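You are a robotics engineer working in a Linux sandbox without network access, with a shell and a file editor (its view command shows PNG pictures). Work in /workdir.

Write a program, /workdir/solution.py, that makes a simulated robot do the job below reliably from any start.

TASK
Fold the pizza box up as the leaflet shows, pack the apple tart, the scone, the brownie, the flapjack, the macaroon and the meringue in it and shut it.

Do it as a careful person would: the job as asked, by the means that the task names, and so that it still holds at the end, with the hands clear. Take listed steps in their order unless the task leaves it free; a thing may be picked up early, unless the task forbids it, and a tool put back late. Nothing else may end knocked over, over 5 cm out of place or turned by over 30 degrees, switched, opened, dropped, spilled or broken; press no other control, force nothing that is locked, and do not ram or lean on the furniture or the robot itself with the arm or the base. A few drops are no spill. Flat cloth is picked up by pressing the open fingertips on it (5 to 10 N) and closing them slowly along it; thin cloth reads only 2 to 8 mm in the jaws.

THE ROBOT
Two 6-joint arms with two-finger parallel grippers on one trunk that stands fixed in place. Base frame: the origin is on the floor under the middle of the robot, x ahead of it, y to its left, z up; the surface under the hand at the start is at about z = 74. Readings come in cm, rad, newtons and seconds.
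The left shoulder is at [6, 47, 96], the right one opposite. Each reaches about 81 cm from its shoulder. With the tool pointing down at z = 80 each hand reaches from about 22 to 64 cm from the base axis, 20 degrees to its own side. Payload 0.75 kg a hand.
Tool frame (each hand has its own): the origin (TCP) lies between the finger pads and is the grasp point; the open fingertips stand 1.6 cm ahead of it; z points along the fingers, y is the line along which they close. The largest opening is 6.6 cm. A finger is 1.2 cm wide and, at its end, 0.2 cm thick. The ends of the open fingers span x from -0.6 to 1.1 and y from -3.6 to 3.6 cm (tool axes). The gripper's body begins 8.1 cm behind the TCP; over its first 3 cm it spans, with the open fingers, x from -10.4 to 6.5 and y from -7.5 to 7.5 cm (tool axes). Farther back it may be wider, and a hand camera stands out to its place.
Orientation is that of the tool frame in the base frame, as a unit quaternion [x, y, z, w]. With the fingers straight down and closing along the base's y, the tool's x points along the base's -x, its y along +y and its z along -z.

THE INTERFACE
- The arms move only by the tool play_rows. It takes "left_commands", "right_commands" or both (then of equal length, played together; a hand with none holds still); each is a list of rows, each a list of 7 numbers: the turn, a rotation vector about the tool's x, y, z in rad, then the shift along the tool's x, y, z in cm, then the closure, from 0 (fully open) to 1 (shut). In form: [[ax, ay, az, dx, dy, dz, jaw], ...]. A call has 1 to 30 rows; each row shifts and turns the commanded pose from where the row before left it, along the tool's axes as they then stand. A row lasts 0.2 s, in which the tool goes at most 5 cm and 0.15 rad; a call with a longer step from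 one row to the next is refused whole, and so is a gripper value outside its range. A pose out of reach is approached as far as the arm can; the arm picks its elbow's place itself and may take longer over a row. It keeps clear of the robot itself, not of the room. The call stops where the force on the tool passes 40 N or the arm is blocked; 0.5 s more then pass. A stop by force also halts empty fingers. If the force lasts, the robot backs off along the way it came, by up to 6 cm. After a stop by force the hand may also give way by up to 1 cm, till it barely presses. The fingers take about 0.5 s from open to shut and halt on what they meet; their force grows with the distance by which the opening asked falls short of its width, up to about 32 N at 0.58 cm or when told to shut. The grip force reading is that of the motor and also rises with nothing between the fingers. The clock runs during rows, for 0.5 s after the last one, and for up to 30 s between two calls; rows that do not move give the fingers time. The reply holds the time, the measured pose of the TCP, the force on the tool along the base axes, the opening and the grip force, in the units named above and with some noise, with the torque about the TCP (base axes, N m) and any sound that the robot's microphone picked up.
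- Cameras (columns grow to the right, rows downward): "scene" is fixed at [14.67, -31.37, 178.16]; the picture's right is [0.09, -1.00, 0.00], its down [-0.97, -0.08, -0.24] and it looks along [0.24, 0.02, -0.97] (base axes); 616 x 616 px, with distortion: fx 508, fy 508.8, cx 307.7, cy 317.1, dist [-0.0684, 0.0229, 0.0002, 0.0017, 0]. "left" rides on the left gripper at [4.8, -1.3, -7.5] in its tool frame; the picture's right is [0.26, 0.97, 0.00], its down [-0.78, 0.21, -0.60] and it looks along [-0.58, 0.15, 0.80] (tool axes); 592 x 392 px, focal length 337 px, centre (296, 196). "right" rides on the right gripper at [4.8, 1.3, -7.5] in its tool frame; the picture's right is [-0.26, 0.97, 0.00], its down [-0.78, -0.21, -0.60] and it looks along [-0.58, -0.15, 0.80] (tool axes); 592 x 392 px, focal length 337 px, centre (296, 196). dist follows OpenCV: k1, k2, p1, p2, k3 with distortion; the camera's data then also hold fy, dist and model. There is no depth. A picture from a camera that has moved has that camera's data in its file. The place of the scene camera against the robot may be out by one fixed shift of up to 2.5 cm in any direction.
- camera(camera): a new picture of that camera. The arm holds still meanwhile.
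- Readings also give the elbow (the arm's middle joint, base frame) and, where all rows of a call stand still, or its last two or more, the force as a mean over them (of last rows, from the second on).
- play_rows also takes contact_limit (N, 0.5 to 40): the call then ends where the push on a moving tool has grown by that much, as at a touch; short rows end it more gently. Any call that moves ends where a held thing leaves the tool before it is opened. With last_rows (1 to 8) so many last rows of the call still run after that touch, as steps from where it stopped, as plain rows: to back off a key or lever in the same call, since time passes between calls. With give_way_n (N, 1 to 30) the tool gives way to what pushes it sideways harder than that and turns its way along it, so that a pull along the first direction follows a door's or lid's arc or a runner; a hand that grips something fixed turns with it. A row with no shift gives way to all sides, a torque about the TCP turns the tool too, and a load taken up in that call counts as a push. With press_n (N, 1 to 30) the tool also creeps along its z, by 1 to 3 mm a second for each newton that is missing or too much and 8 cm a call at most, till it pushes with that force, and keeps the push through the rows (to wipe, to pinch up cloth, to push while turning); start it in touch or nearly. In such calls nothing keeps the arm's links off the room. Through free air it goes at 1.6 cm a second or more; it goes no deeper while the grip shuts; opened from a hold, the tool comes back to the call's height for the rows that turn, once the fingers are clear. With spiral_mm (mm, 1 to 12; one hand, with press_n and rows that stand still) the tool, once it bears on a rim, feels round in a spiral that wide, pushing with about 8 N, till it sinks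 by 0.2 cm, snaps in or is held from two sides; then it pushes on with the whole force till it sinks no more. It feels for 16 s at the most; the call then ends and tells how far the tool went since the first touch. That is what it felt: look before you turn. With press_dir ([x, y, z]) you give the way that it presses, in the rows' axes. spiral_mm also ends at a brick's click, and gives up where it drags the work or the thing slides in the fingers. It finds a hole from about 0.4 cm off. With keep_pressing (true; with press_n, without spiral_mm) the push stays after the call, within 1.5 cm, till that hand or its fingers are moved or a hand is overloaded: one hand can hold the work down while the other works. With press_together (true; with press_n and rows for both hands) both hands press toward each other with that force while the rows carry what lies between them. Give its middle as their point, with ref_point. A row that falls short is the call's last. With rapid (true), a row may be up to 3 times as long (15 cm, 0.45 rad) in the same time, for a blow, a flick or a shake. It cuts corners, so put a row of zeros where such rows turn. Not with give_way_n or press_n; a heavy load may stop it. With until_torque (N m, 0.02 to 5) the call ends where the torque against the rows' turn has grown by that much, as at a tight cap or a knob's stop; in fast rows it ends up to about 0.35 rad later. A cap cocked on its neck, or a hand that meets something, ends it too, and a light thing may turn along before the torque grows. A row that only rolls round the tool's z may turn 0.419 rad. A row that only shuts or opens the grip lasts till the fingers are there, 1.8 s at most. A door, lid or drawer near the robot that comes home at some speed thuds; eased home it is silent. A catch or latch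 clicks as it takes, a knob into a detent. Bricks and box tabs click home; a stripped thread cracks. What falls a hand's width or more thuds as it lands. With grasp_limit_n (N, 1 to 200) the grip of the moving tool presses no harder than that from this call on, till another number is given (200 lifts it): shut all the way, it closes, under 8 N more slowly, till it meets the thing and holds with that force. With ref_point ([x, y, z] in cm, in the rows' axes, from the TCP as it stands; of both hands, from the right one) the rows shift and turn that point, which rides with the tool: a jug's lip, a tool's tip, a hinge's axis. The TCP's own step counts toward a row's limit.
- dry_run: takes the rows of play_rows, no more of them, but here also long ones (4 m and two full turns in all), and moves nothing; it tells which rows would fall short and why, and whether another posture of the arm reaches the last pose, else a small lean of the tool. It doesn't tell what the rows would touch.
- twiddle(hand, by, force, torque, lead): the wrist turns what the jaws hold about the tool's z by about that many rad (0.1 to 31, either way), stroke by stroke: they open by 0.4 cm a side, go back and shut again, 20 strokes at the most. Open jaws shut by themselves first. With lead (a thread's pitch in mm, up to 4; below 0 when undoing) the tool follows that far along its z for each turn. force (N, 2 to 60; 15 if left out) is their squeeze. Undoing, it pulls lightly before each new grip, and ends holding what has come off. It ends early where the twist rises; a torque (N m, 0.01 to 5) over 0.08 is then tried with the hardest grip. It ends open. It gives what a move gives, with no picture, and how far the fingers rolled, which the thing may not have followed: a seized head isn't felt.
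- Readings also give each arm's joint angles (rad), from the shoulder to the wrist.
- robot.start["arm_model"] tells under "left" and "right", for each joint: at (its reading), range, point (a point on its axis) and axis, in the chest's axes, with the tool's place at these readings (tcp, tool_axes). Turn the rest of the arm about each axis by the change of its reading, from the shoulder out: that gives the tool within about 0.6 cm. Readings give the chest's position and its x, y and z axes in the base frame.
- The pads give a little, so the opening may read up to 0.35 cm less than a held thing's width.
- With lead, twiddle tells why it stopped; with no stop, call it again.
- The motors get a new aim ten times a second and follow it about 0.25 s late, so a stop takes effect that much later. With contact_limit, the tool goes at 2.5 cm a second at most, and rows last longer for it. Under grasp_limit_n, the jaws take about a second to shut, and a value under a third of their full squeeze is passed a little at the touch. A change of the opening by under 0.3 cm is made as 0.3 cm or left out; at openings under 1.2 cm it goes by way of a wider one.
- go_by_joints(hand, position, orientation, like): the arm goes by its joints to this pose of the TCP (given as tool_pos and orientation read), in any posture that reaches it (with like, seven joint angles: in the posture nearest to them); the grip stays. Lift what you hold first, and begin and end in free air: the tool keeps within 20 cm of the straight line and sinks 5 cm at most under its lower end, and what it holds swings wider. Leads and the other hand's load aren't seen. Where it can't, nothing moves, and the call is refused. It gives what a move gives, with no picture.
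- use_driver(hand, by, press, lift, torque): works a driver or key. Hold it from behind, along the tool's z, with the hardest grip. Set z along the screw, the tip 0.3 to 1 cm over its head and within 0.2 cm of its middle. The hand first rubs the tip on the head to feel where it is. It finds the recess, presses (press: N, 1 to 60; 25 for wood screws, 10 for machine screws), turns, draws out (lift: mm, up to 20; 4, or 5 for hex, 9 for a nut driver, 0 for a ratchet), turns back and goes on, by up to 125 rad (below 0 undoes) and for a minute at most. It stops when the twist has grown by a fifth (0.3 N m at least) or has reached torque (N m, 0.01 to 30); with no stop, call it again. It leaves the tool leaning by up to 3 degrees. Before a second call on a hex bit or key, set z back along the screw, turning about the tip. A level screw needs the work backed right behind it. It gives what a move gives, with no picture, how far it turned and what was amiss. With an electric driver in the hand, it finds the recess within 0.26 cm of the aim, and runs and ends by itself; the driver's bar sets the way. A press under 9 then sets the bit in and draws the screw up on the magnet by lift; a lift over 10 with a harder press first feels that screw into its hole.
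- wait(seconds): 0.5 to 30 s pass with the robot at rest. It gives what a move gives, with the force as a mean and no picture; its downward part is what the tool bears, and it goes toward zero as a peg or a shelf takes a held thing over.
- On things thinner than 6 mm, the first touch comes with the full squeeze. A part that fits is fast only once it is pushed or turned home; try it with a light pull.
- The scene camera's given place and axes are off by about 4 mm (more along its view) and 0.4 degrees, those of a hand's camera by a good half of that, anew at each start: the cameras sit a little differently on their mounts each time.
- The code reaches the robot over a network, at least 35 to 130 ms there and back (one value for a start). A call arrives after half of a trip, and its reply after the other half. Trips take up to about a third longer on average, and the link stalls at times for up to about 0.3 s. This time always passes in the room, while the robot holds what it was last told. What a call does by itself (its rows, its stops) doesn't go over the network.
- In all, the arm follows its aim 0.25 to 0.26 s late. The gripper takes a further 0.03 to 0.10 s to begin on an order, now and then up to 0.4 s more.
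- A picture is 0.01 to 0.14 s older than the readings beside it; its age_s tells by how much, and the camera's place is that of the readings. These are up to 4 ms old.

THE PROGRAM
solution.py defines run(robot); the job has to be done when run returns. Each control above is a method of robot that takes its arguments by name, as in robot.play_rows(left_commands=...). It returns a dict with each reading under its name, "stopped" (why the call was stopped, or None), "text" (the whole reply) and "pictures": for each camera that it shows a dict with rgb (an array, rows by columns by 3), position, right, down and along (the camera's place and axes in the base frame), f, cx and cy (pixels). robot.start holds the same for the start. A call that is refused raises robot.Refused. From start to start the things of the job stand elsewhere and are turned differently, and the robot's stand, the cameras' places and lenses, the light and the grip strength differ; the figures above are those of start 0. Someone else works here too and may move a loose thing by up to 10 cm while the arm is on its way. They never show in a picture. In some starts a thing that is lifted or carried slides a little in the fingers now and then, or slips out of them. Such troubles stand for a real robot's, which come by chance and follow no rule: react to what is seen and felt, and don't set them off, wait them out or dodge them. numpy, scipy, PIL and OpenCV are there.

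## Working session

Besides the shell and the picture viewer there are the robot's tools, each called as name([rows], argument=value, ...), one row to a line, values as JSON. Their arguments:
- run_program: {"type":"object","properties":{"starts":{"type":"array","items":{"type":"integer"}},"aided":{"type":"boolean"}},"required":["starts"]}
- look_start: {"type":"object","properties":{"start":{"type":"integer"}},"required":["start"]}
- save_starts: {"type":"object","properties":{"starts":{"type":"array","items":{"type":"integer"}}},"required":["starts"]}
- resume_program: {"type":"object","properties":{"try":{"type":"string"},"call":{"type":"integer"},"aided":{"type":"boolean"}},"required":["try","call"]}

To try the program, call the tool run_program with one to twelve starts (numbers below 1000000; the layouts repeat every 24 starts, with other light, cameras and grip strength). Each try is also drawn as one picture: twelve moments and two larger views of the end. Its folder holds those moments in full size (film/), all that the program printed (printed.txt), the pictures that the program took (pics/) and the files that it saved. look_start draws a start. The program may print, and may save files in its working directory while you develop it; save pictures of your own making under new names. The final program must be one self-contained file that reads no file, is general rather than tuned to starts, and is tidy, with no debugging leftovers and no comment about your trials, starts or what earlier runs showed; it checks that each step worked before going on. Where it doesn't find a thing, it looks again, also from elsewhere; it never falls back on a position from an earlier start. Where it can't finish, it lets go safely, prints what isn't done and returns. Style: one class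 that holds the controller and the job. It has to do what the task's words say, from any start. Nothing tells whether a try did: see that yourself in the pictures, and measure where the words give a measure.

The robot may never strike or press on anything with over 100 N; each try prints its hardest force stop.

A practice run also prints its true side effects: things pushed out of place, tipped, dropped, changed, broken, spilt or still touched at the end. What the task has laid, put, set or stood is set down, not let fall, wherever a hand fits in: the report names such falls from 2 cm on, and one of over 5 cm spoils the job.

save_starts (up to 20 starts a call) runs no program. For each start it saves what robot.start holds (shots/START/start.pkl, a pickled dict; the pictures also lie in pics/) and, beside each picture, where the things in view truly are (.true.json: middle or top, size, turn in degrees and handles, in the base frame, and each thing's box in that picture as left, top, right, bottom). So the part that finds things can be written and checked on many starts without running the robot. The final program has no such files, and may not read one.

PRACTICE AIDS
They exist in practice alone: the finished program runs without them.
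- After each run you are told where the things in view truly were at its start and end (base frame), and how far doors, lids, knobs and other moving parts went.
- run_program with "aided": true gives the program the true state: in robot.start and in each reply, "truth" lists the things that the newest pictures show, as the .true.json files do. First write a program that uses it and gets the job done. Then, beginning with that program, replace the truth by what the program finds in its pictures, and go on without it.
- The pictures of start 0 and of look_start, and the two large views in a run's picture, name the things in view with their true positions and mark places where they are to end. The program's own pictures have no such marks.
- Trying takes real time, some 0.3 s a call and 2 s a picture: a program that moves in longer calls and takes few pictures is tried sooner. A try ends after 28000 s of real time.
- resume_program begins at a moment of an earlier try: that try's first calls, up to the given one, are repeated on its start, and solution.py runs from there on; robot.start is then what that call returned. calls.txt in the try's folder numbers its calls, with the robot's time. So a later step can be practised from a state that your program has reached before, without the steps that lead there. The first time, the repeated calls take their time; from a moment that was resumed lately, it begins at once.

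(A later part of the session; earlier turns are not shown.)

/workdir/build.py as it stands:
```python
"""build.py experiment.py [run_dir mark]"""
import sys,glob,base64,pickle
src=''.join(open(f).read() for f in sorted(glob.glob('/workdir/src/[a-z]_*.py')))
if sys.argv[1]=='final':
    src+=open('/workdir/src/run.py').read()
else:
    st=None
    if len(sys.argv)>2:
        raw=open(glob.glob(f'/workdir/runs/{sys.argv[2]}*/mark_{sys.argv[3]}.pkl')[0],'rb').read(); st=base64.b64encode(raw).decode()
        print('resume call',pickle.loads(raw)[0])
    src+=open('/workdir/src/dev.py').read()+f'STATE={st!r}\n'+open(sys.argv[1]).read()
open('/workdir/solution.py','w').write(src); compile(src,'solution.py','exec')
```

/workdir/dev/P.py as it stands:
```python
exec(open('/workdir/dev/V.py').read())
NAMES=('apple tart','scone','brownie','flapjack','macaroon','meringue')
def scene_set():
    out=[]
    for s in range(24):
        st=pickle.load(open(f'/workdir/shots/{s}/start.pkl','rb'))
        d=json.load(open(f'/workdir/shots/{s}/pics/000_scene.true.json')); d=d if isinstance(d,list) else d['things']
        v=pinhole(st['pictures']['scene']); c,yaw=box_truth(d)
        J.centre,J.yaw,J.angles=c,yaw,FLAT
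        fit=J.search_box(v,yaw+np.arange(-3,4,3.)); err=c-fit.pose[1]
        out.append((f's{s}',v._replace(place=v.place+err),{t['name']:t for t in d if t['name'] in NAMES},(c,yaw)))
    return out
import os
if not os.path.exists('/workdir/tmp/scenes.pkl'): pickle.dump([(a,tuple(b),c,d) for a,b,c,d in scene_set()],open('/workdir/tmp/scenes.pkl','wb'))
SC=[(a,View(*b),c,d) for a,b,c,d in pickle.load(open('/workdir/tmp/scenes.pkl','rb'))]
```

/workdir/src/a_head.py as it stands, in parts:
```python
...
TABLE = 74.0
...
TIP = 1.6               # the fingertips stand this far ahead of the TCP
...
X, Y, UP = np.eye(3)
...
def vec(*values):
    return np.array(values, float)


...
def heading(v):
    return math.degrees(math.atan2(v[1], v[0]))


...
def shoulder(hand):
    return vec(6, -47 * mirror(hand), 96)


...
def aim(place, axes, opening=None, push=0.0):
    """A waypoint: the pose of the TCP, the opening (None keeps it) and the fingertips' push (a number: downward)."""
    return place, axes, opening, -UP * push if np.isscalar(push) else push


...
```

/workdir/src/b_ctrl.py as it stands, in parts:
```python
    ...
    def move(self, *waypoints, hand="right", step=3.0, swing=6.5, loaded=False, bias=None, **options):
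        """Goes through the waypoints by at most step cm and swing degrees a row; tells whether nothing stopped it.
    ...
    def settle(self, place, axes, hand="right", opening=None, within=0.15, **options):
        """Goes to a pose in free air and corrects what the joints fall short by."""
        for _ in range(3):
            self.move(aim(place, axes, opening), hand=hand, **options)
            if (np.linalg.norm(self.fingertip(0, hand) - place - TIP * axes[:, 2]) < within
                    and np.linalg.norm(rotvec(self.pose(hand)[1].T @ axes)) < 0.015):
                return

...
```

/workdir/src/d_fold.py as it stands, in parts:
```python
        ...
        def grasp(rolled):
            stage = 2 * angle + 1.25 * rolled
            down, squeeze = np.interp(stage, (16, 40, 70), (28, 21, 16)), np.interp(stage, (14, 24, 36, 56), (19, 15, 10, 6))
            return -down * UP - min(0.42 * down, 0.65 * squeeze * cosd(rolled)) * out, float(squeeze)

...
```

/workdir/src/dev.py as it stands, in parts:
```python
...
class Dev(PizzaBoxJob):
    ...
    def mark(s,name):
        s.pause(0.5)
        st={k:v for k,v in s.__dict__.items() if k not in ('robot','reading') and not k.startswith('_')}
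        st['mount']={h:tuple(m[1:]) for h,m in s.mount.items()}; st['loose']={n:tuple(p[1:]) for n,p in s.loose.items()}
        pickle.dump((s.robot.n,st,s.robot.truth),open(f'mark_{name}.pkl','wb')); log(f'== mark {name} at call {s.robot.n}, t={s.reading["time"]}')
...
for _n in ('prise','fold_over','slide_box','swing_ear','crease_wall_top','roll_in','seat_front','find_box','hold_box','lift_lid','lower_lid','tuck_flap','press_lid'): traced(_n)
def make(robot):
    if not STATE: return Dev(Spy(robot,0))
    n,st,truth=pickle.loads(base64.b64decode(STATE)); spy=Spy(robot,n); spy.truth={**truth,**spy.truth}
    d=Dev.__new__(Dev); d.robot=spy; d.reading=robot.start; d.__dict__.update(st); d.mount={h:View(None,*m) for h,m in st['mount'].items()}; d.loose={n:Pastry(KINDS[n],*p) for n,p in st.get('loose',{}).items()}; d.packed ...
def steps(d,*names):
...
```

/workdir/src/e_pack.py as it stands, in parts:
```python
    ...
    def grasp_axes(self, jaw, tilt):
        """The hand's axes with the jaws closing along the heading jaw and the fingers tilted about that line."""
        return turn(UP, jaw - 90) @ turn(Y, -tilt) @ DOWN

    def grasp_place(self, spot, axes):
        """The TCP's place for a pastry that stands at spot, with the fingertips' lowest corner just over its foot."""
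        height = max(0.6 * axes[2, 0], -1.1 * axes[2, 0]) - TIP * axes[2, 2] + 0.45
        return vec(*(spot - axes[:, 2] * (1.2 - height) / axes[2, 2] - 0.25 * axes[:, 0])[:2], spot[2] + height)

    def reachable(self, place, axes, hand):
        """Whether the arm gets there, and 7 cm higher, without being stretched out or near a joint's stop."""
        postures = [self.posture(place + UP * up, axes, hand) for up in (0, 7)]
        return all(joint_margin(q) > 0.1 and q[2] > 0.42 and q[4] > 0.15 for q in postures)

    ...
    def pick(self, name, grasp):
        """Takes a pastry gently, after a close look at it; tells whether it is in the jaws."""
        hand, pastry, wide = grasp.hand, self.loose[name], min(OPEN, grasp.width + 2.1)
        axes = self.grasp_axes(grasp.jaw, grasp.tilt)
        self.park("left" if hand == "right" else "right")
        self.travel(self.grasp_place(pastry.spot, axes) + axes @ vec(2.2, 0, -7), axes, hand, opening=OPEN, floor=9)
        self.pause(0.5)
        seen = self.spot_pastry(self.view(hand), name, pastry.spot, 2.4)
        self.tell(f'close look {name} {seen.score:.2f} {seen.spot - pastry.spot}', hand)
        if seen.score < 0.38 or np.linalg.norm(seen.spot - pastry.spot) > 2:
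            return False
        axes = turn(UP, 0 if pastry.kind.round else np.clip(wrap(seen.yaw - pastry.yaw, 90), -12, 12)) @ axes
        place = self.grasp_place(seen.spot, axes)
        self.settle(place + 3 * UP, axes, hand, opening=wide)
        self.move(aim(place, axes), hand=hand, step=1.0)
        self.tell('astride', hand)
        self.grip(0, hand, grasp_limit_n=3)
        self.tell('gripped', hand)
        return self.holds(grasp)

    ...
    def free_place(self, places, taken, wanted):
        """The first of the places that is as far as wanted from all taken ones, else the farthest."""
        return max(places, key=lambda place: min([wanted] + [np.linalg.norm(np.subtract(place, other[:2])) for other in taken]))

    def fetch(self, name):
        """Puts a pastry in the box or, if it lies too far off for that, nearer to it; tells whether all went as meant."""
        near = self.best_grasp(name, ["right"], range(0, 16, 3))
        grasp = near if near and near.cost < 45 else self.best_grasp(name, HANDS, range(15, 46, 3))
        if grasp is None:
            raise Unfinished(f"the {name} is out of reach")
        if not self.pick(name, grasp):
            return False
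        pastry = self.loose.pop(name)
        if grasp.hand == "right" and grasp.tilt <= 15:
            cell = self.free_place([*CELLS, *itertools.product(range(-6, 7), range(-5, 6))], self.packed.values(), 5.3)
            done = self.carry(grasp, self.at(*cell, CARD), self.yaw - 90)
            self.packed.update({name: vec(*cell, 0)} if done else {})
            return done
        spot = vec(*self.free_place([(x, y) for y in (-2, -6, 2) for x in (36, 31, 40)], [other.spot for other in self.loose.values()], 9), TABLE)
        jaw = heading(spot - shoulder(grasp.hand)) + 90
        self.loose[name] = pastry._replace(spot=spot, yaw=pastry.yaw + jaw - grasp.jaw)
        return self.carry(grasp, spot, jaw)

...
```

```bash
cd /workdir; sed -n 76,104p runs/090_start46/log.txt | cut -c1-200; sed -n 46,55p runs/090_start43/log.txt | cut -c1-200; sed -n 78,86p runs/090_start33/log.txt | cut -c1-200; sed -n 56,61p runs/090_start38/log.txt | cut -c1-200; sed -n 152,166p runs/090_start46/calls.txt | cut -c1-250; cat dev/mock.py; cat tmp/m3.py
```

```text
148 down: op 3.40/4 F[0 -1 1] M[-0. 0.1 0. ] [5.3 -1.6 0.5][5.4 -5. 0.5] box 43.5,-31.9,162.4 
   carried True off [-0.   -0.16] z 74.3 tilt 0
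-- pick meringue [61.6  -3.67] right cost 42 jaw 135 tilt 42 t=276
   close meringue right score 0.47 err [0.61 0.99] yaw 11
153 close look meringue 0.47 [0.92 0.78 0. ]: op 6.59/0 F[-4 -2 2] M[-0. 0. 0.1] [-9.1 -25.5 5.4][-3.2 -28.5 5.3] box 43.6,-31.9,162.5 
156 astride: op 6.19/0 F[-6 -3 2] M[-0.1 0. 0.1] [-12.4 -32.1 1.2][-6.9 -35. 1.2] box 43.6,-31.9,162.5 
157 gripped: op 4.07/2 F[-4 -3 2] M[0.1 -0. -0. ] [-11.6 -32.6 1.3][-8. -34.5 1.3] box 43.6,-31.9,162.5 
  [158] !! right hand out of reach, approached as far as the arm can: row 28 (row 28: joint 4 at its end (1 is at the shoulder); short by 0.3 cm and 0.017 rad)
159 over: op 4.05/2 F[13 -1 1] M[-0.6 -0.8 1.2] [13.9 -26.2 5.5][17.8 -27.3 5.5] box 43.6,-31.9,162.5 
  [160] !! right hand out of reach, approached as far as the arm can: row 2 (row 2: joint 4 at its end (1 is at the shoulder); short by 0.8 cm and 0.017 rad)
  [161] !! right hand out of reach, approached as far as the arm can: row 4 (row 4: joint 4 at its end (1 is at the shoulder); short by 0.3 cm and 0.017 rad)
161 down: op 4.05/3 F[4 -3 2] M[-0.4 -0.3 0.5] [14. -25.9 3. ][17.9 -26.9 3. ] box 43.6,-31.9,162.5 
  [163] !! right hand out of reach, approached as far as the arm can: row 4 (row 4: the arm can't take that pose from this posture; short by 0.8 cm and 0.035 rad)
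   carried True off [-0.38 -0.55] z 74.0 tilt 0
-- pick meringue [36. -2.] right cost 0 jaw 150 tilt 0 t=299
   close meringue right score 0.39 err [0.18 0.41] yaw 0
166 close look meringue 0.39 [-0.2 -0.14 0. ]: op 6.55/0 F[-3 -5 0] M[0.1 -0. -0. ] [13. -24.4 9.5][19.3 -25.9 9.4] box 43.6,-31.9,162.5 
168 astride: op 6.55/0 F[1 1 2] M[-0. 0. 0.] [13.2 -25.6 0.6][19.6 -27.1 0.6] box 43.6,-31.9,162.5 
169 gripped: op 4.05/4 F[0 1 2] M[-0.1 0. 0. ] [14.4 -25.8 0.4][18.4 -26.7 0.4] box 43.6,-31.9,162.5 
171 over: op 4.05/3 F[4 1 -1] M[-0.1 0.1 0. ] [-0.5 -1.3 6.9][-0.5 -5.4 6.9] box 43.5,-31.9,162.4 
173 down: op 4.05/4 F[-1 0 5] M[-0. 0.1 -0. ] [-0.1 -1.5 0.7][-0.1 -5.6 0.7] box 43.5,-31.9,162.4 
   carried True off [-0.46  0.15] z 74.3 tilt 0
-- pick macaroon [60.27  3.2 ] left cost 37 jaw 45 tilt 33 t=322
   close macaroon left score 0.51 err [ 0.16 -0.38] yaw 15
179 close look macaroon 0.51 [0.44 -0.45 0. ]: op 6.55/0 F[-3 3 1] M[0.1 0.1 0. ] [1.5 -38.1 5.2][-1.6 -43.8 5.2] box 43.6,-31.9,162.7 
183 astride: op 6.55/0 F[-5 4 2] M[0. 0.1 -0. ] [-5.1 -35. 2.1][-8.1 -40.8 2.1] box 43.6,-31.9,162.7 
184 gripped: op 0.00/12 F[-1 1 2] M[-0. -0.1 0. ] [-6.7 -37.6 2.1][-6.7 -37.6 2.1] box 43.6,-31.9,162.7 
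-- find_box t=344
190 survey maca 0.79 0.3 | packed brow[ 5.4 -3.3] appl[-5.5  4.6] meri[ 0.4 -3.5] scon[5.5 4.3] flap[0.  4.5]
   carried True off [ 0.76 -0.26] z 74.3 tilt 0
-- pick brownie [46.    2.53] right cost 20 jaw 170 tilt 18 t=160
   close brownie right score 0.78 err [0.27 0.21] yaw -1
96 close look brownie 0.78 [-0.13 0.07 0. ]: op 6.60/0 F[-1 0 1] M[-0.1 0. 0. ] [6.6 -32.1 7.2][13.1 -31.7 7.2] box 47.5,-34.3,166.7 
100 astride: op 6.01/0 F[-1 -1 1] M[-0.1 0. 0. ] [7.2 -35.9 0.4][13.2 -35.6 0.4] box 47.5,-34.3,166.7 
101 gripped: op 4.26/3 F[1 0 6] M[-0.2 0.1 0. ] [7.9 -35.9 0.3][12.1 -35.7 0.3] box 47.5,-34.3,166.7 
102 over: op 0.00/10 F[2 3 -2] M[-0. 0. -0.] [18.8 -28.8 2.6][18.8 -28.8 2.6] box 47.5,-34.3,166.7 
   carried False off [3.35 8.17] z 74.0 tilt 0
-- find_box t=183
109 survey maca 0.79 0.4 brow 0.70 0.5 meri 0.68 0.2 | packed scon[5.9 4.3] appl[-6.3  4.5] flap[-0.3  4.7]
153 down: op 3.54/3 F[-2 0 3] M[-0. 0.1 0. ] [-0. -1.4 0.6][-0. -5. 0.6] box 51.5,-33.9,175.8 
   carried True off [-0.12 -0.06] z 74.3 tilt 0
-- pick macaroon [58.13  2.66] left cost 31 jaw 45 tilt 27 t=260
   close macaroon left score 0.62 err [ 0.27 -0.08] yaw -17
159 close look macaroon 0.62 [0.27 0. 0. ]: op 6.60/0 F[-2 2 1] M[0.1 0. -0. ] [1.7 -37.9 6. ][-2.6 -42.9 6. ] box 51.5,-33.9,175.9 
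163 astride: op 6.30/0 F[-1 0 0] M[0. 0.1 0. ] [-2.8 -34.1 2.1][-6.9 -38.9 2.1] box 51.5,-33.8,175.6 
164 gripped: op 2.73/3 F[-2 2 2] M[0.1 0. 0. ] [-4.1 -35.4 1.9][-5.8 -37.5 1.9] box 51.5,-33.8,175.6 
-- find_box t=281
175 survey maca 0.74 0.1 | packed brow[ 0.  -3.4] meri[0.  4.4] appl[-5.5  4.4] flap[ 5.5 -3.4] scon[5.5 4.4]
   close meringue right score 0.68 err [0.23 0.19] yaw -25
111 close look meringue 0.68 [0.33 0.13 0. ]: op 6.55/0 F[-1 -1 1] M[-0.1 0.1 -0. ] [-14.5 -20.8 6.8][-11.3 -26.6 6.8] box 47.6,-35.8,195.9 
115 astride: op 6.26/0 F[-5 -5 7] M[0.1 0.1 0.1] [-18.4 -23.1 0.4][-15.4 -28.6 0.4] box 47.6,-35.8,195.9 
116 gripped: op 5.48/3 F[-2 -2 11] M[-0.1 0.3 0.2] [-18.1 -23.7 0.4][-15.5 -28.5 0.4] box 47.6,-35.8,195.9 
-- find_box t=226
124 survey brow 0.75 0.1 meri 0.73 0.1 | packed maca[0.1 4.6] appl[ 5.6 -3.3] scon[5.4 4.6] flap[-5.2  4.7]
152 280.9 s wait
153 281.0 s camera
154 282.2 s play_rows
155 283.0 s play_rows
156 284.1 s play_rows
157 286.5 s play_rows
158 292.7 s play_rows
159 294.0 s play_rows
160 295.0 s play_rows
161 296.4 s play_rows
162 297.6 s play_rows
163 299.1 s play_rows
164 305.1 s play_rows
165 306.1 s wait
166 306.2 s camera
exec(open('/workdir/dev/V.py').read())
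class Mock:
    class Refused(Exception): pass
    def __init__(s):
        st=pickle.load(open('/workdir/shots/0/start.pkl','rb')); s.r=dict(st); s.start=st; s.t=0; s.worst=[]; s.tag=''; s.held={h:0 for h in HANDS}
        s.p={h:(vec(*st[h+'_tool_pos']),Rotation.from_quat(st[h+'_orientation']).as_matrix()) for h in HANDS}
        s.q={h:np.delete(vec(*st[h+'_joint angles']),2) for h in HANDS}
    def play_rows(s,**k):
        for h in HANDS:
            for row in k.get(h+'_commands',[]):
                p,R=s.p[h]; s.p[h]=p,R=p+R@vec(*row[3:6]),R@spin(row[:3]); s.t+=0.2
                q=inverse_kinematics(p,R,h,s.q[h]); 
                s.worst.append((joint_margin(q),None if q is None else abs(q[4]),s.tag,h,p,q)); s.q[h]=s.q[h] if q is None else q
                p2,R2=forward_kinematics(s.q[h]+gravity_sag(s.q[h]),h)
                s.r={**s.r,h+'_tool_pos':p2,h+'_orientation':Rotation.from_matrix(R2).as_quat(),h+'_joint angles':np.insert(s.q[h]+gravity_sag(s.q[h]),2,0),h+'_opening':max(OPEN*(1-row[6]),s.held[h])}
        s.t+=0.6; s.r={**s.r,'stopped':None,'text':'','time':s.t}; return s.r
    def wait(s,seconds): s.t+=seconds; return s.r
    def camera(s,camera): return s.start
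class MJ(PizzaBoxJob):
    verbose=False
    def tell(s,tag='',hand='right'):
        s.robot.tag=tag
        if s.verbose: print(tag,hand,np.round(s.on_box(s.fingertip(-1,hand)),1),np.round(s.on_box(s.fingertip(1,hand)),1),np.round(s.joints(hand),2))
FOLDED={**FLAT,**{k:90. for k in PANELS if k not in ('base','back wall','lid') and 'tab' not in k},'flap':70.}
exec(open('/workdir/dev/mock.py').read())
exec(open('/workdir/dev/P.py').read().split('\n',1)[1])
class PJ(MJ):
    def spot_pastry(s,view,name,near,radius): return s.true[name]
    def find_box(s,yaws):
        for h in HANDS: s.park(h)
        return s.view('scene'),None
    def pick(s,name,g):
        s.name=name; s.robot.held[g.hand]=g.width-0.2; s.did.append(f'{name[:4]}:{g.hand[0]}{g.tilt}/{g.cost:.0f}'); return super().pick(name,g)
    def carry(s,g,spot,jaw):
        r=super().carry(g,spot,jaw); s.robot.held[g.hand]=0; p=s.true[s.name]; s.true[s.name]=p._replace(spot=vec(*spot[:2],TABLE),yaw=p.yaw+jaw-g.jaw); return r
    def calibrate(s,hand,wanted,foci,sight):
        n=0
        for number in range(600):
            focus = s.at(*foci[number % len(foci)])
            roll = heading(focus - shoulder(hand)) + wrap(137.5 * number, 250)
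            lean = turn(turn(UP, 97 * number) @ X, (0, 25, 12)[number % 3])
            if s.view_of(focus, lean @ turn(UP, roll) @ DOWN, hand, (24, 15, 20, 13)[number % 4] if n else 26) is not None: n+=1
            if n==wanted: break
        s.did.append(f'cal{number}')
for id,v,T,_ in SC:
    r=Mock(); j=PJ(r); j.did=[]; j.angles=dict(FOLDED); j.centre,j.yaw=vec(42,-44,TABLE),180
    j.true={n:Pastry(KINDS[n],vec(*T[n]['centre'][:2],TABLE),T[n]['yaw'],0.8) for n in T}
    if len(T)<6: continue
    try: j.pack()
    except Unfinished as e: j.did.append(str(e))
    w=min(r.worst,key=lambda w:w[0]); print(id,' '.join(j.did),f't={r.t:.0f} margin {w[0]:.2f} {w[2][:12]} {w[3]}', 'minx %.1f'%min(w[4][0] for w in r.worst if w[4][1]>-60))
```

```bash
cd /workdir; cp -r src tmp/src_old7; python3 - <<'E'
import re
p='src/e_pack.py'; s=open(p).read()
s=s.replace("""(spot - axes[:, 2] * (1.2 - height) / axes[2, 2] - 0.25 * axes[:, 0])""","""(spot - axes[:, 2] * (1.0 - height) / axes[2, 2] - 0.25 * axes[:, 0])""")
s=s.replace("""- TIP * axes[2, 2] + 0.45""","""- TIP * axes[2, 2] + 0.4""")
s=s.replace("""q[2] > 0.42 and q[4] > 0.15 for q in postures""","""q[2] > 0.42 and q[4] > 0.25 for q in postures""")
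s=s.replace("""        place = self.grasp_place(seen.spot, axes)
        self.settle(place + 3 * UP, axes, hand, opening=wide)
        self.move(aim(place, axes), hand=hand, step=1.0)
""","""        trust = np.interp(grasp.tilt, (20, 40), (0.65, 0.4)) if np.linalg.norm(seen.spot - pastry.spot) < 1.4 else 1
        place = self.grasp_place(pastry.spot + trust * (seen.spot - pastry.spot), axes)
        self.settle(place + 3 * UP, axes, hand, opening=wide)
        for above in (0.6, 0):
            self.move(aim(place + above * UP, axes), hand=hand, step=1.0)
""")
s=s.replace("""        spot = vec(*self.free_place([(x, y) for y in (-2, -6, 2) for x in (36, 31, 40)], [other.spot for other in self.loose.values()], 9), TABLE)
        jaw = heading(spot - shoulder(grasp.hand)) + 90
""","""
        def facing(spot):
            return heading(spot - shoulder(grasp.hand)) + 90

        spots = [spot for spot in (vec(x, y, TABLE) for x in (36, 31, 40, 44, 48) for y in (-2, -6, 2))
                 for axes in [self.grasp_axes(facing(spot), grasp.tilt)] if self.reachable(self.grasp_place(spot, axes), axes, grasp.hand)]
        spot = self.free_place(spots or [pastry.spot], [other.spot for other in self.loose.values()], 9)
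        jaw = facing(spot)
""")
s=s.replace("""np.linalg.norm(np.subtract(place, other[:2])) for other in taken""","""math.dist(place[:2], other[:2]) for other in taken""")
open(p,'w').write(s)
p='src/dev.py'; s=open(p).read()
s=s.replace("def make(robot):","""def marked(name):
    f=getattr(PizzaBoxJob,name)
    def g(s,*a,**k):
        r=f(s,*a,**k); s.mark(name+''.join('_'+x for x in a[:1])); return r
    setattr(Dev,name,g)
for _n in ('fold_sides','fold_ears','crease_front','lock_front'): marked(_n)
def make(robot):""")
open(p,'w').write(s)
E
cat > tmp/e.py <<'E'
def run(robot):
    steps(make(robot),'take_bearings','fold_box','pack','shut_box')
E
python3 build.py tmp/e.py; python3 tmp/m3.py 2>&1 | tail -26 | cut -c1-200
```

```text
s0 cal14 flap:r0/3 scon:r0/0 maca:r0/0 appl:r3/3 meri:r12/12 brow:r15/17 t=167 margin 0.13 close look a right minx 27.3
s1 cal20 appl:r0/0 meri:r0/0 scon:r0/0 flap:r0/2 brow:r6/9 maca:l15/19 maca:r0/0 t=192 margin 0.14 close look b right minx 26.6
s2 cal13 scon:r0/0 flap:r12/27 appl:r18/18 appl:r0/0 meri:r24/24 meri:r0/0 brow:l15/21 brow:r0/2 maca:l27/31 maca:r0/0 t=244 margin 0.14 close look m left minx 28.7
s3 cal10 scon:r0/0 flap:r0/3 appl:r6/6 meri:r12/12 brow:l15/23 brow:r0/2 maca:l15/19 maca:r0/0 t=220 margin 0.13 close look a right minx 28.5
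s4 cal20 scon:r0/0 flap:r0/3 appl:r12/12 meri:r24/24 meri:r0/0 brow:l15/21 brow:r0/2 maca:l15/19 maca:r0/0 t=231 margin 0.14 close look m right minx 27.4
s5 cal14 scon:r0/0 flap:r0/4 appl:r9/9 meri:r12/12 brow:l15/22 brow:r0/2 maca:r24/24 maca:r0/0 t=212 margin 0.13 close look m right minx 26.2
s6 cal13 flap:r0/1 scon:r0/0 appl:r9/9 brow:l15/22 brow:r0/2 meri:r24/24 meri:r0/0 maca:l18/22 maca:r0/0 t=233 margin 0.13 close look m right minx 29.5
s7 cal13 scon:r0/0 flap:r0/4 appl:r9/9 brow:l15/22 brow:r0/2 meri:l15/19 meri:r0/0 maca:l30/34 maca:r0/0 t=247 margin 0.13 close look m left minx 26.2
s8 cal20 scon:r0/0 appl:r0/0 flap:r0/4 meri:r6/6 brow:r15/17 maca:r33/33 maca:r6/6 t=172 margin 0.14 close look m right minx 28.1
s9 cal10 scon:r0/0 meri:r9/9 appl:r15/15 flap:l18/33 flap:r0/4 brow:l15/22 brow:r0/2 maca:l30/34 maca:r0/0 t=251 margin 0.15 close look f left minx 30.4
s10 cal12 scon:r0/0 flap:r6/11 meri:r15/15 appl:l15/19 appl:r0/0 brow:l15/22 brow:r0/2 maca:l36/40 maca:r0/0 t=244 margin 0.13 close look m right minx 30.4
s11 cal12 scon:r0/0 flap:r3/6 appl:r3/3 meri:r12/12 brow:l15/21 brow:r0/2 maca:l30/34 maca:r0/0 t=215 margin 0.14 close look m right minx 26.4
s12 cal13 scon:r0/0 flap:r0/3 appl:r0/0 brow:r0/2 meri:r9/9 maca:r21/21 maca:r0/0 t=174 margin 0.14 close look m right minx 26.2
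s13 cal13 scon:r0/0 flap:r3/5 appl:r18/18 appl:r0/0 brow:l15/22 brow:r0/2 meri:r30/30 meri:r0/0 maca:l36/40 maca:r0/0 t=244 margin 0.14 close look m right minx 29.0
s14 cal13 scon:r0/0 maca:r6/6 flap:r9/11 appl:r15/15 meri:r21/21 meri:r0/0 brow:l15/21 brow:r0/2 t=205 margin 0.14 close look a right minx 28.9
s15 cal14 scon:r0/0 flap:r0/4 appl:r3/3 brow:r12/15 meri:r15/15 maca:r33/33 maca:r6/6 t=184 margin 0.15 close look a right minx 26.8
s16 cal14 appl:r0/0 scon:r0/0 flap:r15/18 meri:r12/12 brow:l15/21 brow:r0/2 maca:l24/28 maca:r0/0 t=218 margin 0.13 close look f right minx 30.4
s17 cal25 scon:r0/0 flap:r0/5 appl:r6/6 meri:r18/18 meri:r0/0 brow:l15/22 brow:r0/2 maca:l18/22 maca:r0/0 t=233 margin 0.14 close look m right minx 27.9
s18 cal12 scon:r0/0 flap:r0/3 appl:r0/0 meri:r3/3 brow:r15/18 maca:r21/21 maca:r0/0 t=172 margin 0.14 close look m right minx 27.6
s19 cal12 scon:r0/0 flap:r3/14 appl:r12/12 brow:r18/20 brow:r0/0 meri:r18/18 meri:r0/0 maca:l18/22 maca:r0/0 t=213 margin 0.13 close look b right minx 28.4
s20 cal18 scon:r0/0 appl:r0/0 flap:r0/5 brow:r9/11 meri:r9/9 maca:l24/28 maca:r0/0 t=190 margin 0.13 close look m right minx 29.1
s21 cal13 scon:r0/0 flap:r6/9 meri:r18/18 meri:r0/0 appl:l15/19 appl:r0/0 brow:l15/20 brow:r0/2 maca:l36/40 maca:r0/0 t=259 margin 0.14 close look m left minx 30.4
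s22 cal13 scon:r0/0 flap:r12/26 appl:r12/12 brow:l15/22 brow:r0/2 meri:r36/36 meri:r12/12 maca:l33/37 maca:r0/0 t=234 margin 0.14 close look m right minx 29.9
s23 cal14 scon:r0/0 flap:r0/5 meri:r3/3 brow:r12/14 appl:l15/19 appl:r0/0 maca:r36/36 maca:r12/12 t=199 margin 0.14 close look m right minx 30.4
```

run_program(starts=[48,49,50,51,52,53,54,55,56,57,58,59], aided=true)

```text
start 48: the program ran to its end; ended at 1096 s after 661 calls; force stops 1, the hardest at 46 N; side effects: none; picture: runs/091_start48/film.png
truly, at the start (base frame, cm): pizza box middle [38.3, -37.9, 74.1], turned 162.0 degrees; apple tart middle [32.2, 6.3, 74.9], turned -103.0 degrees; pizza box inside top [38.3, -38.0, 74.3], turned 162.0 degrees; scone middle [34.4, -3.4, 75.2], turned -33.0 degrees; brownie middle [43.6, 3.1, 75.0], turned -72.0 degrees; flapjack middle [35.6, -11.9, 74.9], turned 0.0 degrees; macaroon middle [44.0, -8.9, 75.2], turned -82.0 degrees; meringue middle [54.5, -7.8, 75.2], turned -95.0 degrees; pizza box right side middle [26.8, -34.0, 74.1], turned to 0.0 degrees (shut 90.0, open 0.0); pizza box back wall middle [34.3, -49.9, 74.1], turned to -0.0 degrees (shut 90.0, open 0.0); pizza box front wall middle [42.3, -25.8, 74.1], turned to -0.0 degrees (shut 90.0, open 0.0); pizza box right back ear middle [22.8, -46.0, 74.1], turned to 0.0 degrees (shut 90.0, open 0.0); pizza box left side middle [49.9, -41.7, 74.1], turned to 0.0 degrees (shut 90.0, open 0.0); pizza box right front ear middle [30.8, -22.0, 74.1], turned to -0.0 degrees (shut 90.0, open 0.0); pizza box wall top middle [43.2, -23.1, 74.1], turned to -0.0 degrees (shut 90.0, open 0.0); pizza box inner wall middle [44.1, -20.5, 74.1], turned to 0.0 degrees (shut 90.0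, open 0.0)
truly, at the end (base frame, cm): pizza box middle [43.1, -43.9, 74.2], turned 180.0 degrees; apple tart middle [32.2, 6.3, 74.9], turned -103.0 degrees; pizza box inside top [43.1, -44.1, 74.3], turned 180.0 degrees; scone middle [34.4, -3.4, 75.2], turned -33.0 degrees; brownie middle [43.6, 3.1, 75.0], turned -72.0 degrees; flapjack middle [35.6, -11.9, 74.9], turned 0.0 degrees; macaroon middle [44.0, -8.9, 75.2], turned -82.0 degrees; meringue middle [54.5, -7.8, 75.2], turned -95.0 degrees; pizza box right lid wing middle [31.7, -69.0, 74.2], turned to 0.0 degrees (shut 90.0, open 0.0); pizza box right back ear middle [31.5, -55.7, 76.7], turned to -43.0 degrees (shut 90.0, open 0.0); pizza box lid flap middle [42.8, -80.4, 74.2], turned to 0.0 degrees (shut 90.0, open 0.0); pizza box lid middle [42.9, -68.7, 74.1], turned to 0.1 degrees (shut 90.0, open 0.0); pizza box back wall middle [43.0, -56.6, 74.2], turned to -0.1 degrees (shut 90.0, open 0.0); pizza box left lid wing middle [54.0, -69.2, 74.2], turned to 0.2 degrees (shut 90.0, open 0.0); pizza box right side middle [33.5, -43.8, 76.7], turned to 91.7 degrees (shut 90.0, open 0.0); pizza box left back ear middle [54.3, -56.0, 76.7], turned to -38.7 degrees (shut 90.0, open 0.0)
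truly, parts that move: pizza box right side turns from 90 (shut) to 0 (open) degrees: 0 at the start, 0 to 160.6 on the way, 91.7 at the end; pizza box back wall turns from 90 (shut) to 0 (open) degrees: -0 at the start, -0.5 to 0.3 on the way, -0.1 at the end; pizza box front wall turns from 90 (shut) to 0 (open) degrees: -0 at the start, -0.4 to 78.7 on the way, 40.5 at the end; pizza box right back ear turns from 90 (shut) to 0 (open) degrees: 0 at the start, -77.6 to 0.1 on the way, -43 at the end; pizza box left side turns from 90 (shut) to 0 (open) degrees: 0 at the start, 0 to 159.6 on the way, 90.9 at the end; pizza box right front ear turns from 90 (shut) to 0 (open) degrees: -0 at the start, -77.7 to 94.1 on the way, 88.2 at the end; pizza box wall top turns from 90 (shut) to 0 (open) degrees: -0 at the start, -0 to 86.2 on the way, 50.2 at the end; pizza box inner wall turns from 90 (shut) to 0 (open) degrees: 0 at the start, 0 to 82.6 on the way, 45.7 at the end
the front wall is not locked

start 49: the program ran to its end; ended at 1240 s after 753 calls; force stops 1, the hardest at 42 N; side effects: none; picture: runs/091_start49/film.png
truly, at the start (base frame, cm): pizza box middle [43.0, -41.0, 74.1], turned -166.0 degrees; apple tart middle [27.2, -6.0, 74.9], turned -94.0 degrees; pizza box inside top [43.0, -41.1, 74.3], turned -166.0 degrees; scone middle [35.5, -3.0, 75.2], turned -19.0 degrees; brownie middle [44.8, -1.6, 75.0], turned -88.0 degrees; flapjack middle [51.9, -14.7, 74.9], turned 0.0 degrees; macaroon middle [45.9, 5.5, 75.2], turned -93.0 degrees; meringue middle [41.0, -12.7, 75.2], turned -76.0 degrees; pizza box front wall middle [39.9, -28.7, 74.1], turned to -0.0 degrees (shut 90.0, open 0.0); pizza box right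 side middle [31.2, -43.9, 74.1], turned to 0.0 degrees (shut 90.0, open 0.0); pizza box left side middle [54.8, -38.1, 74.1], turned to 0.0 degrees (shut 90.0, open 0.0); pizza box wall top middle [39.3, -25.9, 74.1], turned to -0.0 degrees (shut 90.0, open 0.0); pizza box back wall middle [46.0, -53.3, 74.1], turned to -0.0 degrees (shut 90.0, open 0.0); pizza box inner wall middle [38.6, -23.2, 74.1], turned to 0.0 degrees (shut 90.0, open 0.0); pizza box right front ear middle [28.1, -31.5, 74.1], turned to -0.0 degrees (shut 90.0, open 0.0); pizza box left front ear middle [51.7, -25.7, 74.1], turned to -0.0 degrees (shut 90.0, open 0.0)
truly, at the end (base frame, cm): pizza box middle [42.6, -56.3, 74.2], turned 179.0 degrees; apple tart middle [27.2, -6.0, 74.9], turned -94.0 degrees; pizza box inside top [42.6, -56.5, 74.3], turned 179.0 degrees; scone middle [35.5, -3.0, 75.2], turned -19.0 degrees; brownie middle [44.8, -1.6, 75.0], turned -88.0 degrees; flapjack middle [51.9, -14.7, 74.9], turned 0.0 degrees; macaroon middle [45.9, 5.5, 75.2], turned -93.0 degrees; meringue middle [41.0, -12.7, 75.2], turned -76.0 degrees; pizza box right back ear middle [30.9, -68.0, 76.6], turned to -37.7 degrees (shut 90.0, open 0.0); pizza box right lid wing middle [30.8, -81.2, 74.2], turned to 0.2 degrees (shut 90.0, open 0.0); pizza box lid middle [42.0, -81.1, 74.1], turned to 0.0 degrees (shut 90.0, open 0.0); pizza box right side middle [32.9, -56.1, 76.7], turned to 87.4 degrees (shut 90.0, open 0.0); pizza box back wall middle [42.3, -69.0, 74.1], turned to -0.0 degrees (shut 90.0, open 0.0); pizza box lid flap middle [41.7, -92.8, 74.2], turned to 0.0 degrees (shut 90.0, open 0.0); pizza box left back ear middle [52.8, -69.1, 76.6], turned to -16.4 degrees (shut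 90.0, open 0.0); pizza box left lid wing middle [53.2, -81.7, 74.2], turned to 0.3 degrees (shut 90.0, open 0.0)
truly, parts that move: pizza box front wall turns from 90 (shut) to 0 (open) degrees: -0 at the start, -0.1 to 72.4 on the way, 36 at the end; pizza box right side turns from 90 (shut) to 0 (open) degrees: 0 at the start, 0 to 158.5 on the way, 87.4 at the end; pizza box left side turns from 90 (shut) to 0 (open) degrees: 0 at the start, 0 to 150.9 on the way, 88.8 at the end; pizza box wall top turns from 90 (shut) to 0 (open) degrees: -0 at the start, -0 to 55.4 on the way, 28.6 at the end; pizza box back wall turns from 90 (shut) to 0 (open) degrees: -0 at the start, -0.1 to 0.2 on the way, -0 at the end; pizza box inner wall turns from 90 (shut) to 0 (open) degrees: 0 at the start, 0 to 102.1 on the way, 58.6 at the end; pizza box right front ear turns from 90 (shut) to 0 (open) degrees: -0 at the start, -71.1 to 94.1 on the way, 82.4 at the end; pizza box left front ear turns from 90 (shut) to 0 (open) degrees: -0 at the start, -37 to 154.1 on the way, 85.9 at the end
the box was not found

start 50: the program ran to its end; ended at 1939 s after 1190 calls; force stops 2, the hardest at 40 N; side effects: none; picture: runs/091_start50/film.png
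truly, at the start (base frame, cm): pizza box middle [44.9, -35.6, 74.1], turned -172.0 degrees; apple tart middle [40.2, 7.0, 74.9], turned -128.0 degrees; pizza box inside top [45.0, -35.8, 74.3], turned -172.0 degrees; scone middle [36.0, -5.4, 75.2], turned -38.0 degrees; brownie middle [48.9, 3.2, 75.0], turned -70.0 degrees; flapjack middle [48.5, -2.8, 74.9], turned -5.0 degrees; macaroon middle [58.7, 5.1, 75.2], turned -115.0 degrees; meringue middle [60.7, -10.4, 75.2], turned -72.0 degrees; pizza box back wall middle [46.8, -48.1, 74.1], turned to -0.0 degrees (shut 90.0, open 0.0); pizza box right side middle [32.9, -37.4, 74.1], turned to 0.0 degrees (shut 90.0, open 0.0); pizza box left side middle [57.0, -33.8, 74.1], turned to 0.0 degrees (shut 90.0, open 0.0); pizza box front wall middle [43.1, -23.1, 74.1], turned to -0.0 degrees (shut 90.0, open 0.0); pizza box right back ear middle [34.8, -49.9, 74.1], turned to 0.0 degrees (shut 90.0, open 0.0); pizza box left back ear middle [58.8, -46.3, 74.1], turned to 0.0 degrees (shut 90.0, open 0.0); pizza box wall top middle [42.7, -20.2, 74.1], turned to -0.0 degrees (shut 90.0, open 0.0); pizza box right front ear middle [31.1, -24.7, 74.1], turned to -0.0 degrees (shut 90.0, open 0.0)
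truly, at the end (base frame, cm): pizza box middle [47.7, -9.9, 74.1], turned 166.0 degrees; apple tart middle [41.9, -4.1, 75.2], turned 161.0 degrees; pizza box inside top [47.7, -10.0, 74.3], turned 166.0 degrees; scone middle [40.8, -13.1, 75.5], turned -109.0 degrees; brownie middle [53.3, -6.9, 75.3], turned -101.0 degrees; flapjack middle [53.2, -15.8, 75.1], turned -14.0 degrees; macaroon middle [46.2, -11.3, 75.5], turned 163.0 degrees; meringue middle [47.7, -5.3, 75.5], turned -116.0 degrees
truly, parts that move: pizza box back wall turns from 90 (shut) to 0 (open) degrees: -0 at the start, -0.6 to 90.5 on the way, 50.9 at the end; pizza box right side turns from 90 (shut) to 0 (open) degrees: 0 at the start, 0 to 159.8 on the way, 89.6 at the end; pizza box left side turns from 90 (shut) to 0 (open) degrees: 0 at the start, 0 to 155.3 on the way, 91 at the end; pizza box front wall turns from 90 (shut) to 0 (open) degrees: -0 at the start, -0.5 to 91.3 on the way, 89.4 at the end; pizza box right back ear turns from 90 (shut) to 0 (open) degrees: 0 at the start, -75 to 156.1 on the way, 88.6 at the end; pizza box left back ear turns from 90 (shut) to 0 (open) degrees: 0 at the start, -52.8 to 154.8 on the way, 87.8 at the end; pizza box wall top turns from 90 (shut) to 0 (open) degrees: -0 at the start, -0 to 95.8 on the way, 90.3 at the end; pizza box right front ear turns from 90 (shut) to 0 (open) degrees: -0 at the start, -75 to 153.9 on the way, 89.6 at the end
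a place is out of the arm's reach

start 51: the program ran to its end; ended at 1962 s after 1146 calls; force stops 1, the hardest at 40 N; side effects: none; picture: runs/091_start51/film.png
truly, at the start (base frame, cm): pizza box middle [42.2, -29.1, 74.1], turned -175.0 degrees; apple tart middle [36.9, 5.0, 74.9], turned -109.0 degrees; pizza box inside top [42.2, -29.3, 74.3], turned -175.0 degrees; scone middle [35.0, -3.2, 75.2], turned -51.0 degrees; brownie middle [45.0, 5.3, 75.0], turned -71.0 degrees; flapjack middle [44.2, -4.5, 74.9], turned -4.0 degrees; macaroon middle [51.4, 5.2, 75.2], turned -88.0 degrees; meringue middle [53.5, -7.0, 75.2], turned -75.0 degrees; pizza box back wall middle [43.3, -41.7, 74.1], turned to -0.0 degrees (shut 90.0, open 0.0); pizza box right side middle [30.1, -30.2, 74.1], turned to 0.0 degrees (shut 90.0, open 0.0); pizza box left side middle [54.3, -28.0, 74.1], turned to 0.0 degrees (shut 90.0, open 0.0); pizza box front wall middle [41.0, -16.5, 74.1], turned to -0.0 degrees (shut 90.0, open 0.0); pizza box left back ear middle [55.4, -40.6, 74.1], turned to 0.0 degrees (shut 90.0, open 0.0); pizza box inner wall middle [40.5, -10.9, 74.1], turned to 0.0 degrees (shut 90.0, open 0.0); pizza box right front ear middle [28.9, -17.5, 74.1], turned to -0.0 degrees (shut 90.0, open 0.0); pizza box wall top middle [40.7, -13.7, 74.1], turned to -0.0 degrees (shut 90.0, open 0.0)
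truly, at the end (base frame, cm): pizza box middle [46.4, -10.0, 74.1], turned 164.0 degrees; apple tart middle [50.0, -16.6, 75.2], turned 175.0 degrees; pizza box inside top [46.4, -10.1, 74.3], turned 164.0 degrees; scone middle [38.8, -12.9, 75.5], turned -121.0 degrees; brownie middle [46.8, -5.4, 75.3], turned -103.0 degrees; flapjack middle [44.7, -14.5, 75.2], turned -13.0 degrees; macaroon middle [52.6, -7.0, 75.5], turned -179.0 degrees; meringue middle [41.0, -4.4, 75.5], turned -131.0 degrees; pizza box wall top middle [49.1, -0.5, 79.1], turned to 91.2 degrees (shut 90.0, open 0.0)
truly, parts that move: pizza box back wall turns from 90 (shut) to 0 (open) degrees: -0 at the start, -0.5 to 90.5 on the way, 52.6 at the end; pizza box right side turns from 90 (shut) to 0 (open) degrees: 0 at the start, 0 to 160.1 on the way, 89.8 at the end; pizza box left side turns from 90 (shut) to 0 (open) degrees: 0 at the start, 0 to 148.9 on the way, 90.9 at the end; pizza box front wall turns from 90 (shut) to 0 (open) degrees: -0 at the start, -0.1 to 90.5 on the way, 89.4 at the end; pizza box left back ear turns from 90 (shut) to 0 (open) degrees: 0 at the start, -29.9 to 155.5 on the way, 87.9 at the end; pizza box inner wall turns from 90 (shut) to 0 (open) degrees: 0 at the start, 0 to 114.3 on the way, 88 at the end; pizza box right front ear turns from 90 (shut) to 0 (open) degrees: -0 at the start, -75.6 to 152.4 on the way, 89.6 at the end; pizza box wall top turns from 90 (shut) to 0 (open) degrees: -0 at the start, -0.6 to 91.5 on the way, 91.2 at the end
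a place is out of the arm's reach

start 52: the program ran to its end; ended at 1104 s after 689 calls; force stops 2, the hardest at 40 N; side effects: none; picture: runs/091_start52/film.png
truly, at the start (base frame, cm): pizza box middle [44.1, -36.4, 74.1], turned -171.0 degrees; apple tart middle [49.2, -2.2, 74.9], turned -101.0 degrees; pizza box inside top [44.2, -36.6, 74.3], turned -171.0 degrees; scone middle [34.9, -7.3, 75.2], turned -42.0 degrees; brownie middle [47.3, 7.9, 75.0], turned -105.0 degrees; flapjack middle [48.0, -9.4, 74.9], turned -4.0 degrees; macaroon middle [56.3, 8.9, 75.2], turned -53.0 degrees; meringue middle [56.4, -3.6, 75.2], turned -103.0 degrees; folded green t-shirt middle [45.6, 86.1, 77.0], turned -89.0 degrees; pizza box right side middle [32.1, -38.3, 74.1], turned to 0.0 degrees (shut 90.0, open 0.0); pizza box front wall middle [42.2, -23.9, 74.1], turned to -0.0 degrees (shut 90.0, open 0.0); folded blue t-shirt middle [46.1, 86.6, 75.0], turned -91.0 degrees; pizza box right front ear middle [30.2, -25.7, 74.1], turned to -0.0 degrees (shut 90.0, open 0.0); pizza box wall top middle [41.8, -21.1, 74.1], turned to -0.0 degrees (shut 90.0, open 0.0); pizza box inner wall middle [41.3, -18.3, 74.1], turned to 0.0 degrees (shut 90.0, open 0.0); pizza box back wall middle [46.1, -49.0, 74.1], turned to -0.0 degrees (shut 90.0, open 0.0)
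truly, at the end (base frame, cm): pizza box middle [41.7, -44.1, 74.2], turned 179.0 degrees; apple tart middle [49.2, -2.2, 74.9], turned -101.0 degrees; pizza box inside top [41.7, -44.3, 74.3], turned 179.0 degrees; scone middle [34.9, -7.3, 75.2], turned -42.0 degrees; brownie middle [47.3, 7.9, 75.0], turned -105.0 degrees; flapjack middle [48.0, -9.4, 74.9], turned -4.0 degrees; macaroon middle [56.3, 8.9, 75.2], turned -53.0 degrees; meringue middle [56.4, -3.6, 75.2], turned -103.0 degrees; pizza box right lid wing middle [30.3, -69.2, 74.2], turned to 0.0 degrees (shut 90.0, open 0.0); pizza box right back ear middle [30.1, -55.9, 76.7], turned to -41.3 degrees (shut 90.0, open 0.0); pizza box lid flap middle [41.4, -80.6, 74.2], turned to 0.0 degrees (shut 90.0, open 0.0); pizza box lid middle [41.5, -68.9, 74.1], turned to 0.0 degrees (shut 90.0, open 0.0); pizza box back wall middle [41.6, -56.8, 74.2], turned to -0.0 degrees (shut 90.0, open 0.0); pizza box left lid wing middle [52.7, -69.4, 74.2], turned to 0.1 degrees (shut 90.0, open 0.0); pizza box right side middle [32.1, -44.0, 76.7], turned to 90.0 degrees (shut 90.0, open 0.0); pizza box left back ear middle [52.7, -56.4, 76.7], turned to -32.6 degrees (shut 90.0, open 0.0)
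truly, parts that move: pizza box right side turns from 90 (shut) to 0 (open) degrees: 0 at the start, 0 to 160.5 on the way, 90 at the end; pizza box front wall turns from 90 (shut) to 0 (open) degrees: -0 at the start, -0.1 to 82.7 on the way, 42.4 at the end; pizza box right front ear turns from 90 (shut) to 0 (open) degrees: -0 at the start, -76.9 to 154.4 on the way, 86.6 at the end; pizza box wall top turns from 90 (shut) to 0 (open) degrees: -0 at the start, -0 to 85.4 on the way, 49.8 at the end; pizza box inner wall turns from 90 (shut) to 0 (open) degrees: 0 at the start, 0 to 80.6 on the way, 44 at the end; pizza box back wall turns from 90 (shut) to 0 (open) degrees: -0 at the start, -0.2 to 0.6 on the way, -0 at the end; pizza box left side turns from 90 (shut) to 0 (open) degrees: 0 at the start, 0 to 159.5 on the way, 90.5 at the end; pizza box right back ear turns from 90 (shut) to 0 (open) degrees: 0 at the start, -76.9 to 0 on the way, -41.3 at the end
the front wall is not locked

start 53: the program ran to its end; ended at 1089 s after 701 calls; force stops 0; side effects: none; picture: runs/091_start53/film.png
truly, at the start (base frame, cm): pizza box middle [46.6, -36.5, 74.1], turned -177.0 degrees; apple tart middle [35.1, 6.3, 74.9], turned -94.0 degrees; pizza box inside top [46.6, -36.7, 74.3], turned -177.0 degrees; scone middle [33.6, -4.1, 75.2], turned -60.0 degrees; brownie middle [44.7, 5.3, 75.0], turned -99.0 degrees; flapjack middle [44.0, -8.6, 74.9], turned -11.0 degrees; macaroon middle [58.8, -7.7, 75.2], turned -88.0 degrees; meringue middle [50.1, -2.5, 75.2], turned -104.0 degrees; pizza box right side middle [34.4, -37.1, 74.1], turned to 0.0 degrees (shut 90.0, open 0.0); pizza box right front ear middle [33.9, -24.4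, 74.1], turned to -0.0 degrees (shut 90.0, open 0.0); pizza box front wall middle [46.0, -23.9, 74.1], turned to -0.0 degrees (shut 90.0, open 0.0); pizza box wall top middle [45.9, -21.0, 74.1], turned to -0.0 degrees (shut 90.0, open 0.0); pizza box inner wall middle [45.8, -18.2, 74.1], turned to 0.0 degrees (shut 90.0, open 0.0); pizza box right back ear middle [35.0, -49.7, 74.1], turned to 0.0 degrees (shut 90.0, open 0.0); pizza box back wall middle [47.2, -49.2, 74.1], turned to -0.0 degrees (shut 90.0, open 0.0); folded green t-shirt middle [40.5, 86.1, 77.0], turned -89.0 degrees
truly, at the end (base frame, cm): pizza box middle [42.7, -44.5, 74.2], turned 179.0 degrees; apple tart middle [35.1, 6.3, 74.9], turned -94.0 degrees; pizza box inside top [42.7, -44.7, 74.3], turned 179.0 degrees; scone middle [33.6, -4.1, 75.2], turned -60.0 degrees; brownie middle [44.7, 5.3, 75.0], turned -99.0 degrees; flapjack middle [44.0, -8.6, 74.9], turned -11.0 degrees; macaroon middle [58.8, -7.7, 75.2], turned -88.0 degrees; meringue middle [50.1, -2.5, 75.2], turned -104.0 degrees; pizza box right lid wing middle [31.1, -69.5, 74.2], turned to 0.0 degrees (shut 90.0, open 0.0); pizza box right back ear middle [31.0, -56.3, 76.7], turned to -41.2 degrees (shut 90.0, open 0.0); pizza box lid flap middle [42.1, -81.1, 74.2], turned to 0.0 degrees (shut 90.0, open 0.0); pizza box lid middle [42.3, -69.4, 74.1], turned to 0.0 degrees (shut 90.0, open 0.0); pizza box back wall middle [42.5, -57.2, 74.2], turned to -0.0 degrees (shut 90.0, open 0.0); pizza box left lid wing middle [53.5, -69.9, 74.2], turned to 0.0 degrees (shut 90.0, open 0.0); pizza box right side middle [33.1, -44.4, 76.7], turned to 90.1 degrees (shut 90.0, open 0.0); pizza box left back ear middle [52.8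, -57.3, 76.6], turned to -10.2 degrees (shut 90.0, open 0.0)
truly, parts that move: pizza box right side turns from 90 (shut) to 0 (open) degrees: 0 at the start, 0 to 161.4 on the way, 90.1 at the end; pizza box right front ear turns from 90 (shut) to 0 (open) degrees: -0 at the start, -78.8 to 153.8 on the way, 87.5 at the end; pizza box front wall turns from 90 (shut) to 0 (open) degrees: -0 at the start, -1.3 to 92.1 on the way, 52.1 at the end; pizza box wall top turns from 90 (shut) to 0 (open) degrees: -0 at the start, -0 to 60.3 on the way, 33.5 at the end; pizza box inner wall turns from 90 (shut) to 0 (open) degrees: 0 at the start, 0 to 124.3 on the way, 70.6 at the end; pizza box right back ear turns from 90 (shut) to 0 (open) degrees: 0 at the start, -78.8 to 0 on the way, -41.2 at the end; pizza box back wall turns from 90 (shut) to 0 (open) degrees: -0 at the start, -0.4 to 1.9 on the way, -0 at the end; pizza box left side turns from 90 (shut) to 0 (open) degrees: 0 at the start, 0 to 148.5 on the way, 86.8 at the end
the front wall is not locked

start 54: the program ran to its end; ended at 1122 s after 706 calls; force stops 1, the hardest at 41 N; side effects: none; picture: runs/091_start54/film.png
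truly, at the start (base frame, cm): pizza box middle [42.9, -36.9, 74.1], turned 150.0 degrees; apple tart middle [38.0, 4.8, 74.9], turned -60.0 degrees; pizza box inside top [42.9, -37.0, 74.3], turned 150.0 degrees; scone middle [44.1, -9.5, 75.2], turned -41.0 degrees; brownie middle [45.4, 2.9, 75.0], turned -89.0 degrees; flapjack middle [36.5, -14.0, 74.9], turned 32.0 degrees; macaroon middle [54.4, 4.3, 75.2], turned -87.0 degrees; meringue middle [55.0, -1.9, 75.2], turned -87.0 degrees; folded green t-shirt middle [40.5, 86.1, 77.0], turned -89.0 degrees; pizza box right side middle [32.4, -30.7, 74.1], turned to 0.0 degrees (shut 90.0, open 0.0); pizza box right front ear middle [38.9, -19.7, 74.1], turned to -0.0 degrees (shut 90.0, open 0.0); folded blue t-shirt middle [41.1, 86.7, 75.0], turned -91.0 degrees; pizza box front wall middle [49.3, -25.9, 74.1], turned to -0.0 degrees (shut 90.0, open 0.0); pizza box wall top middle [50.8, -23.5, 74.1], turned to -0.0 degrees (shut 90.0, open 0.0); pizza box inner wall middle [52.2, -21.1, 74.1], turned to 0.0 degrees (shut 90.0, open 0.0); pizza box right back ear middle [26.1, -41.6, 74.1], turned to 0.0 degrees (shut 90.0, open 0.0)
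truly, at the end (base frame, cm): pizza box middle [42.4, -50.4, 74.2], turned 178.0 degrees; apple tart middle [38.0, 4.8, 74.9], turned -60.0 degrees; pizza box inside top [42.4, -50.5, 74.3], turned 178.0 degrees; scone middle [44.1, -9.5, 75.2], turned -41.0 degrees; brownie middle [45.4, 2.9, 75.0], turned -89.0 degrees; flapjack middle [36.5, -14.0, 74.9], turned 32.0 degrees; macaroon middle [54.4, 4.3, 75.2], turned -87.0 degrees; meringue middle [55.0, -1.9, 75.2], turned -87.0 degrees; pizza box right lid wing middle [30.5, -75.2, 74.2], turned to 0.0 degrees (shut 90.0, open 0.0); pizza box right back ear middle [30.8, -62.2, 76.6], turned to -34.3 degrees (shut 90.0, open 0.0); pizza box lid middle [41.7, -75.2, 74.1], turned to -0.0 degrees (shut 90.0, open 0.0); pizza box lid flap middle [41.4, -86.9, 74.2], turned to 0.1 degrees (shut 90.0, open 0.0); pizza box back wall middle [42.0, -63.0, 74.1], turned to -0.0 degrees (shut 90.0, open 0.0); pizza box right side middle [32.7, -50.1, 76.7], turned to 89.7 degrees (shut 90.0, open 0.0); pizza box left lid wing middle [52.9, -75.8, 74.2], turned to 0.2 degrees (shut 90.0, open 0.0); pizza box left back ear middle [53.4, -62.7, 76.7], turned to -38.8 degrees (shut 90.0, open 0.0)
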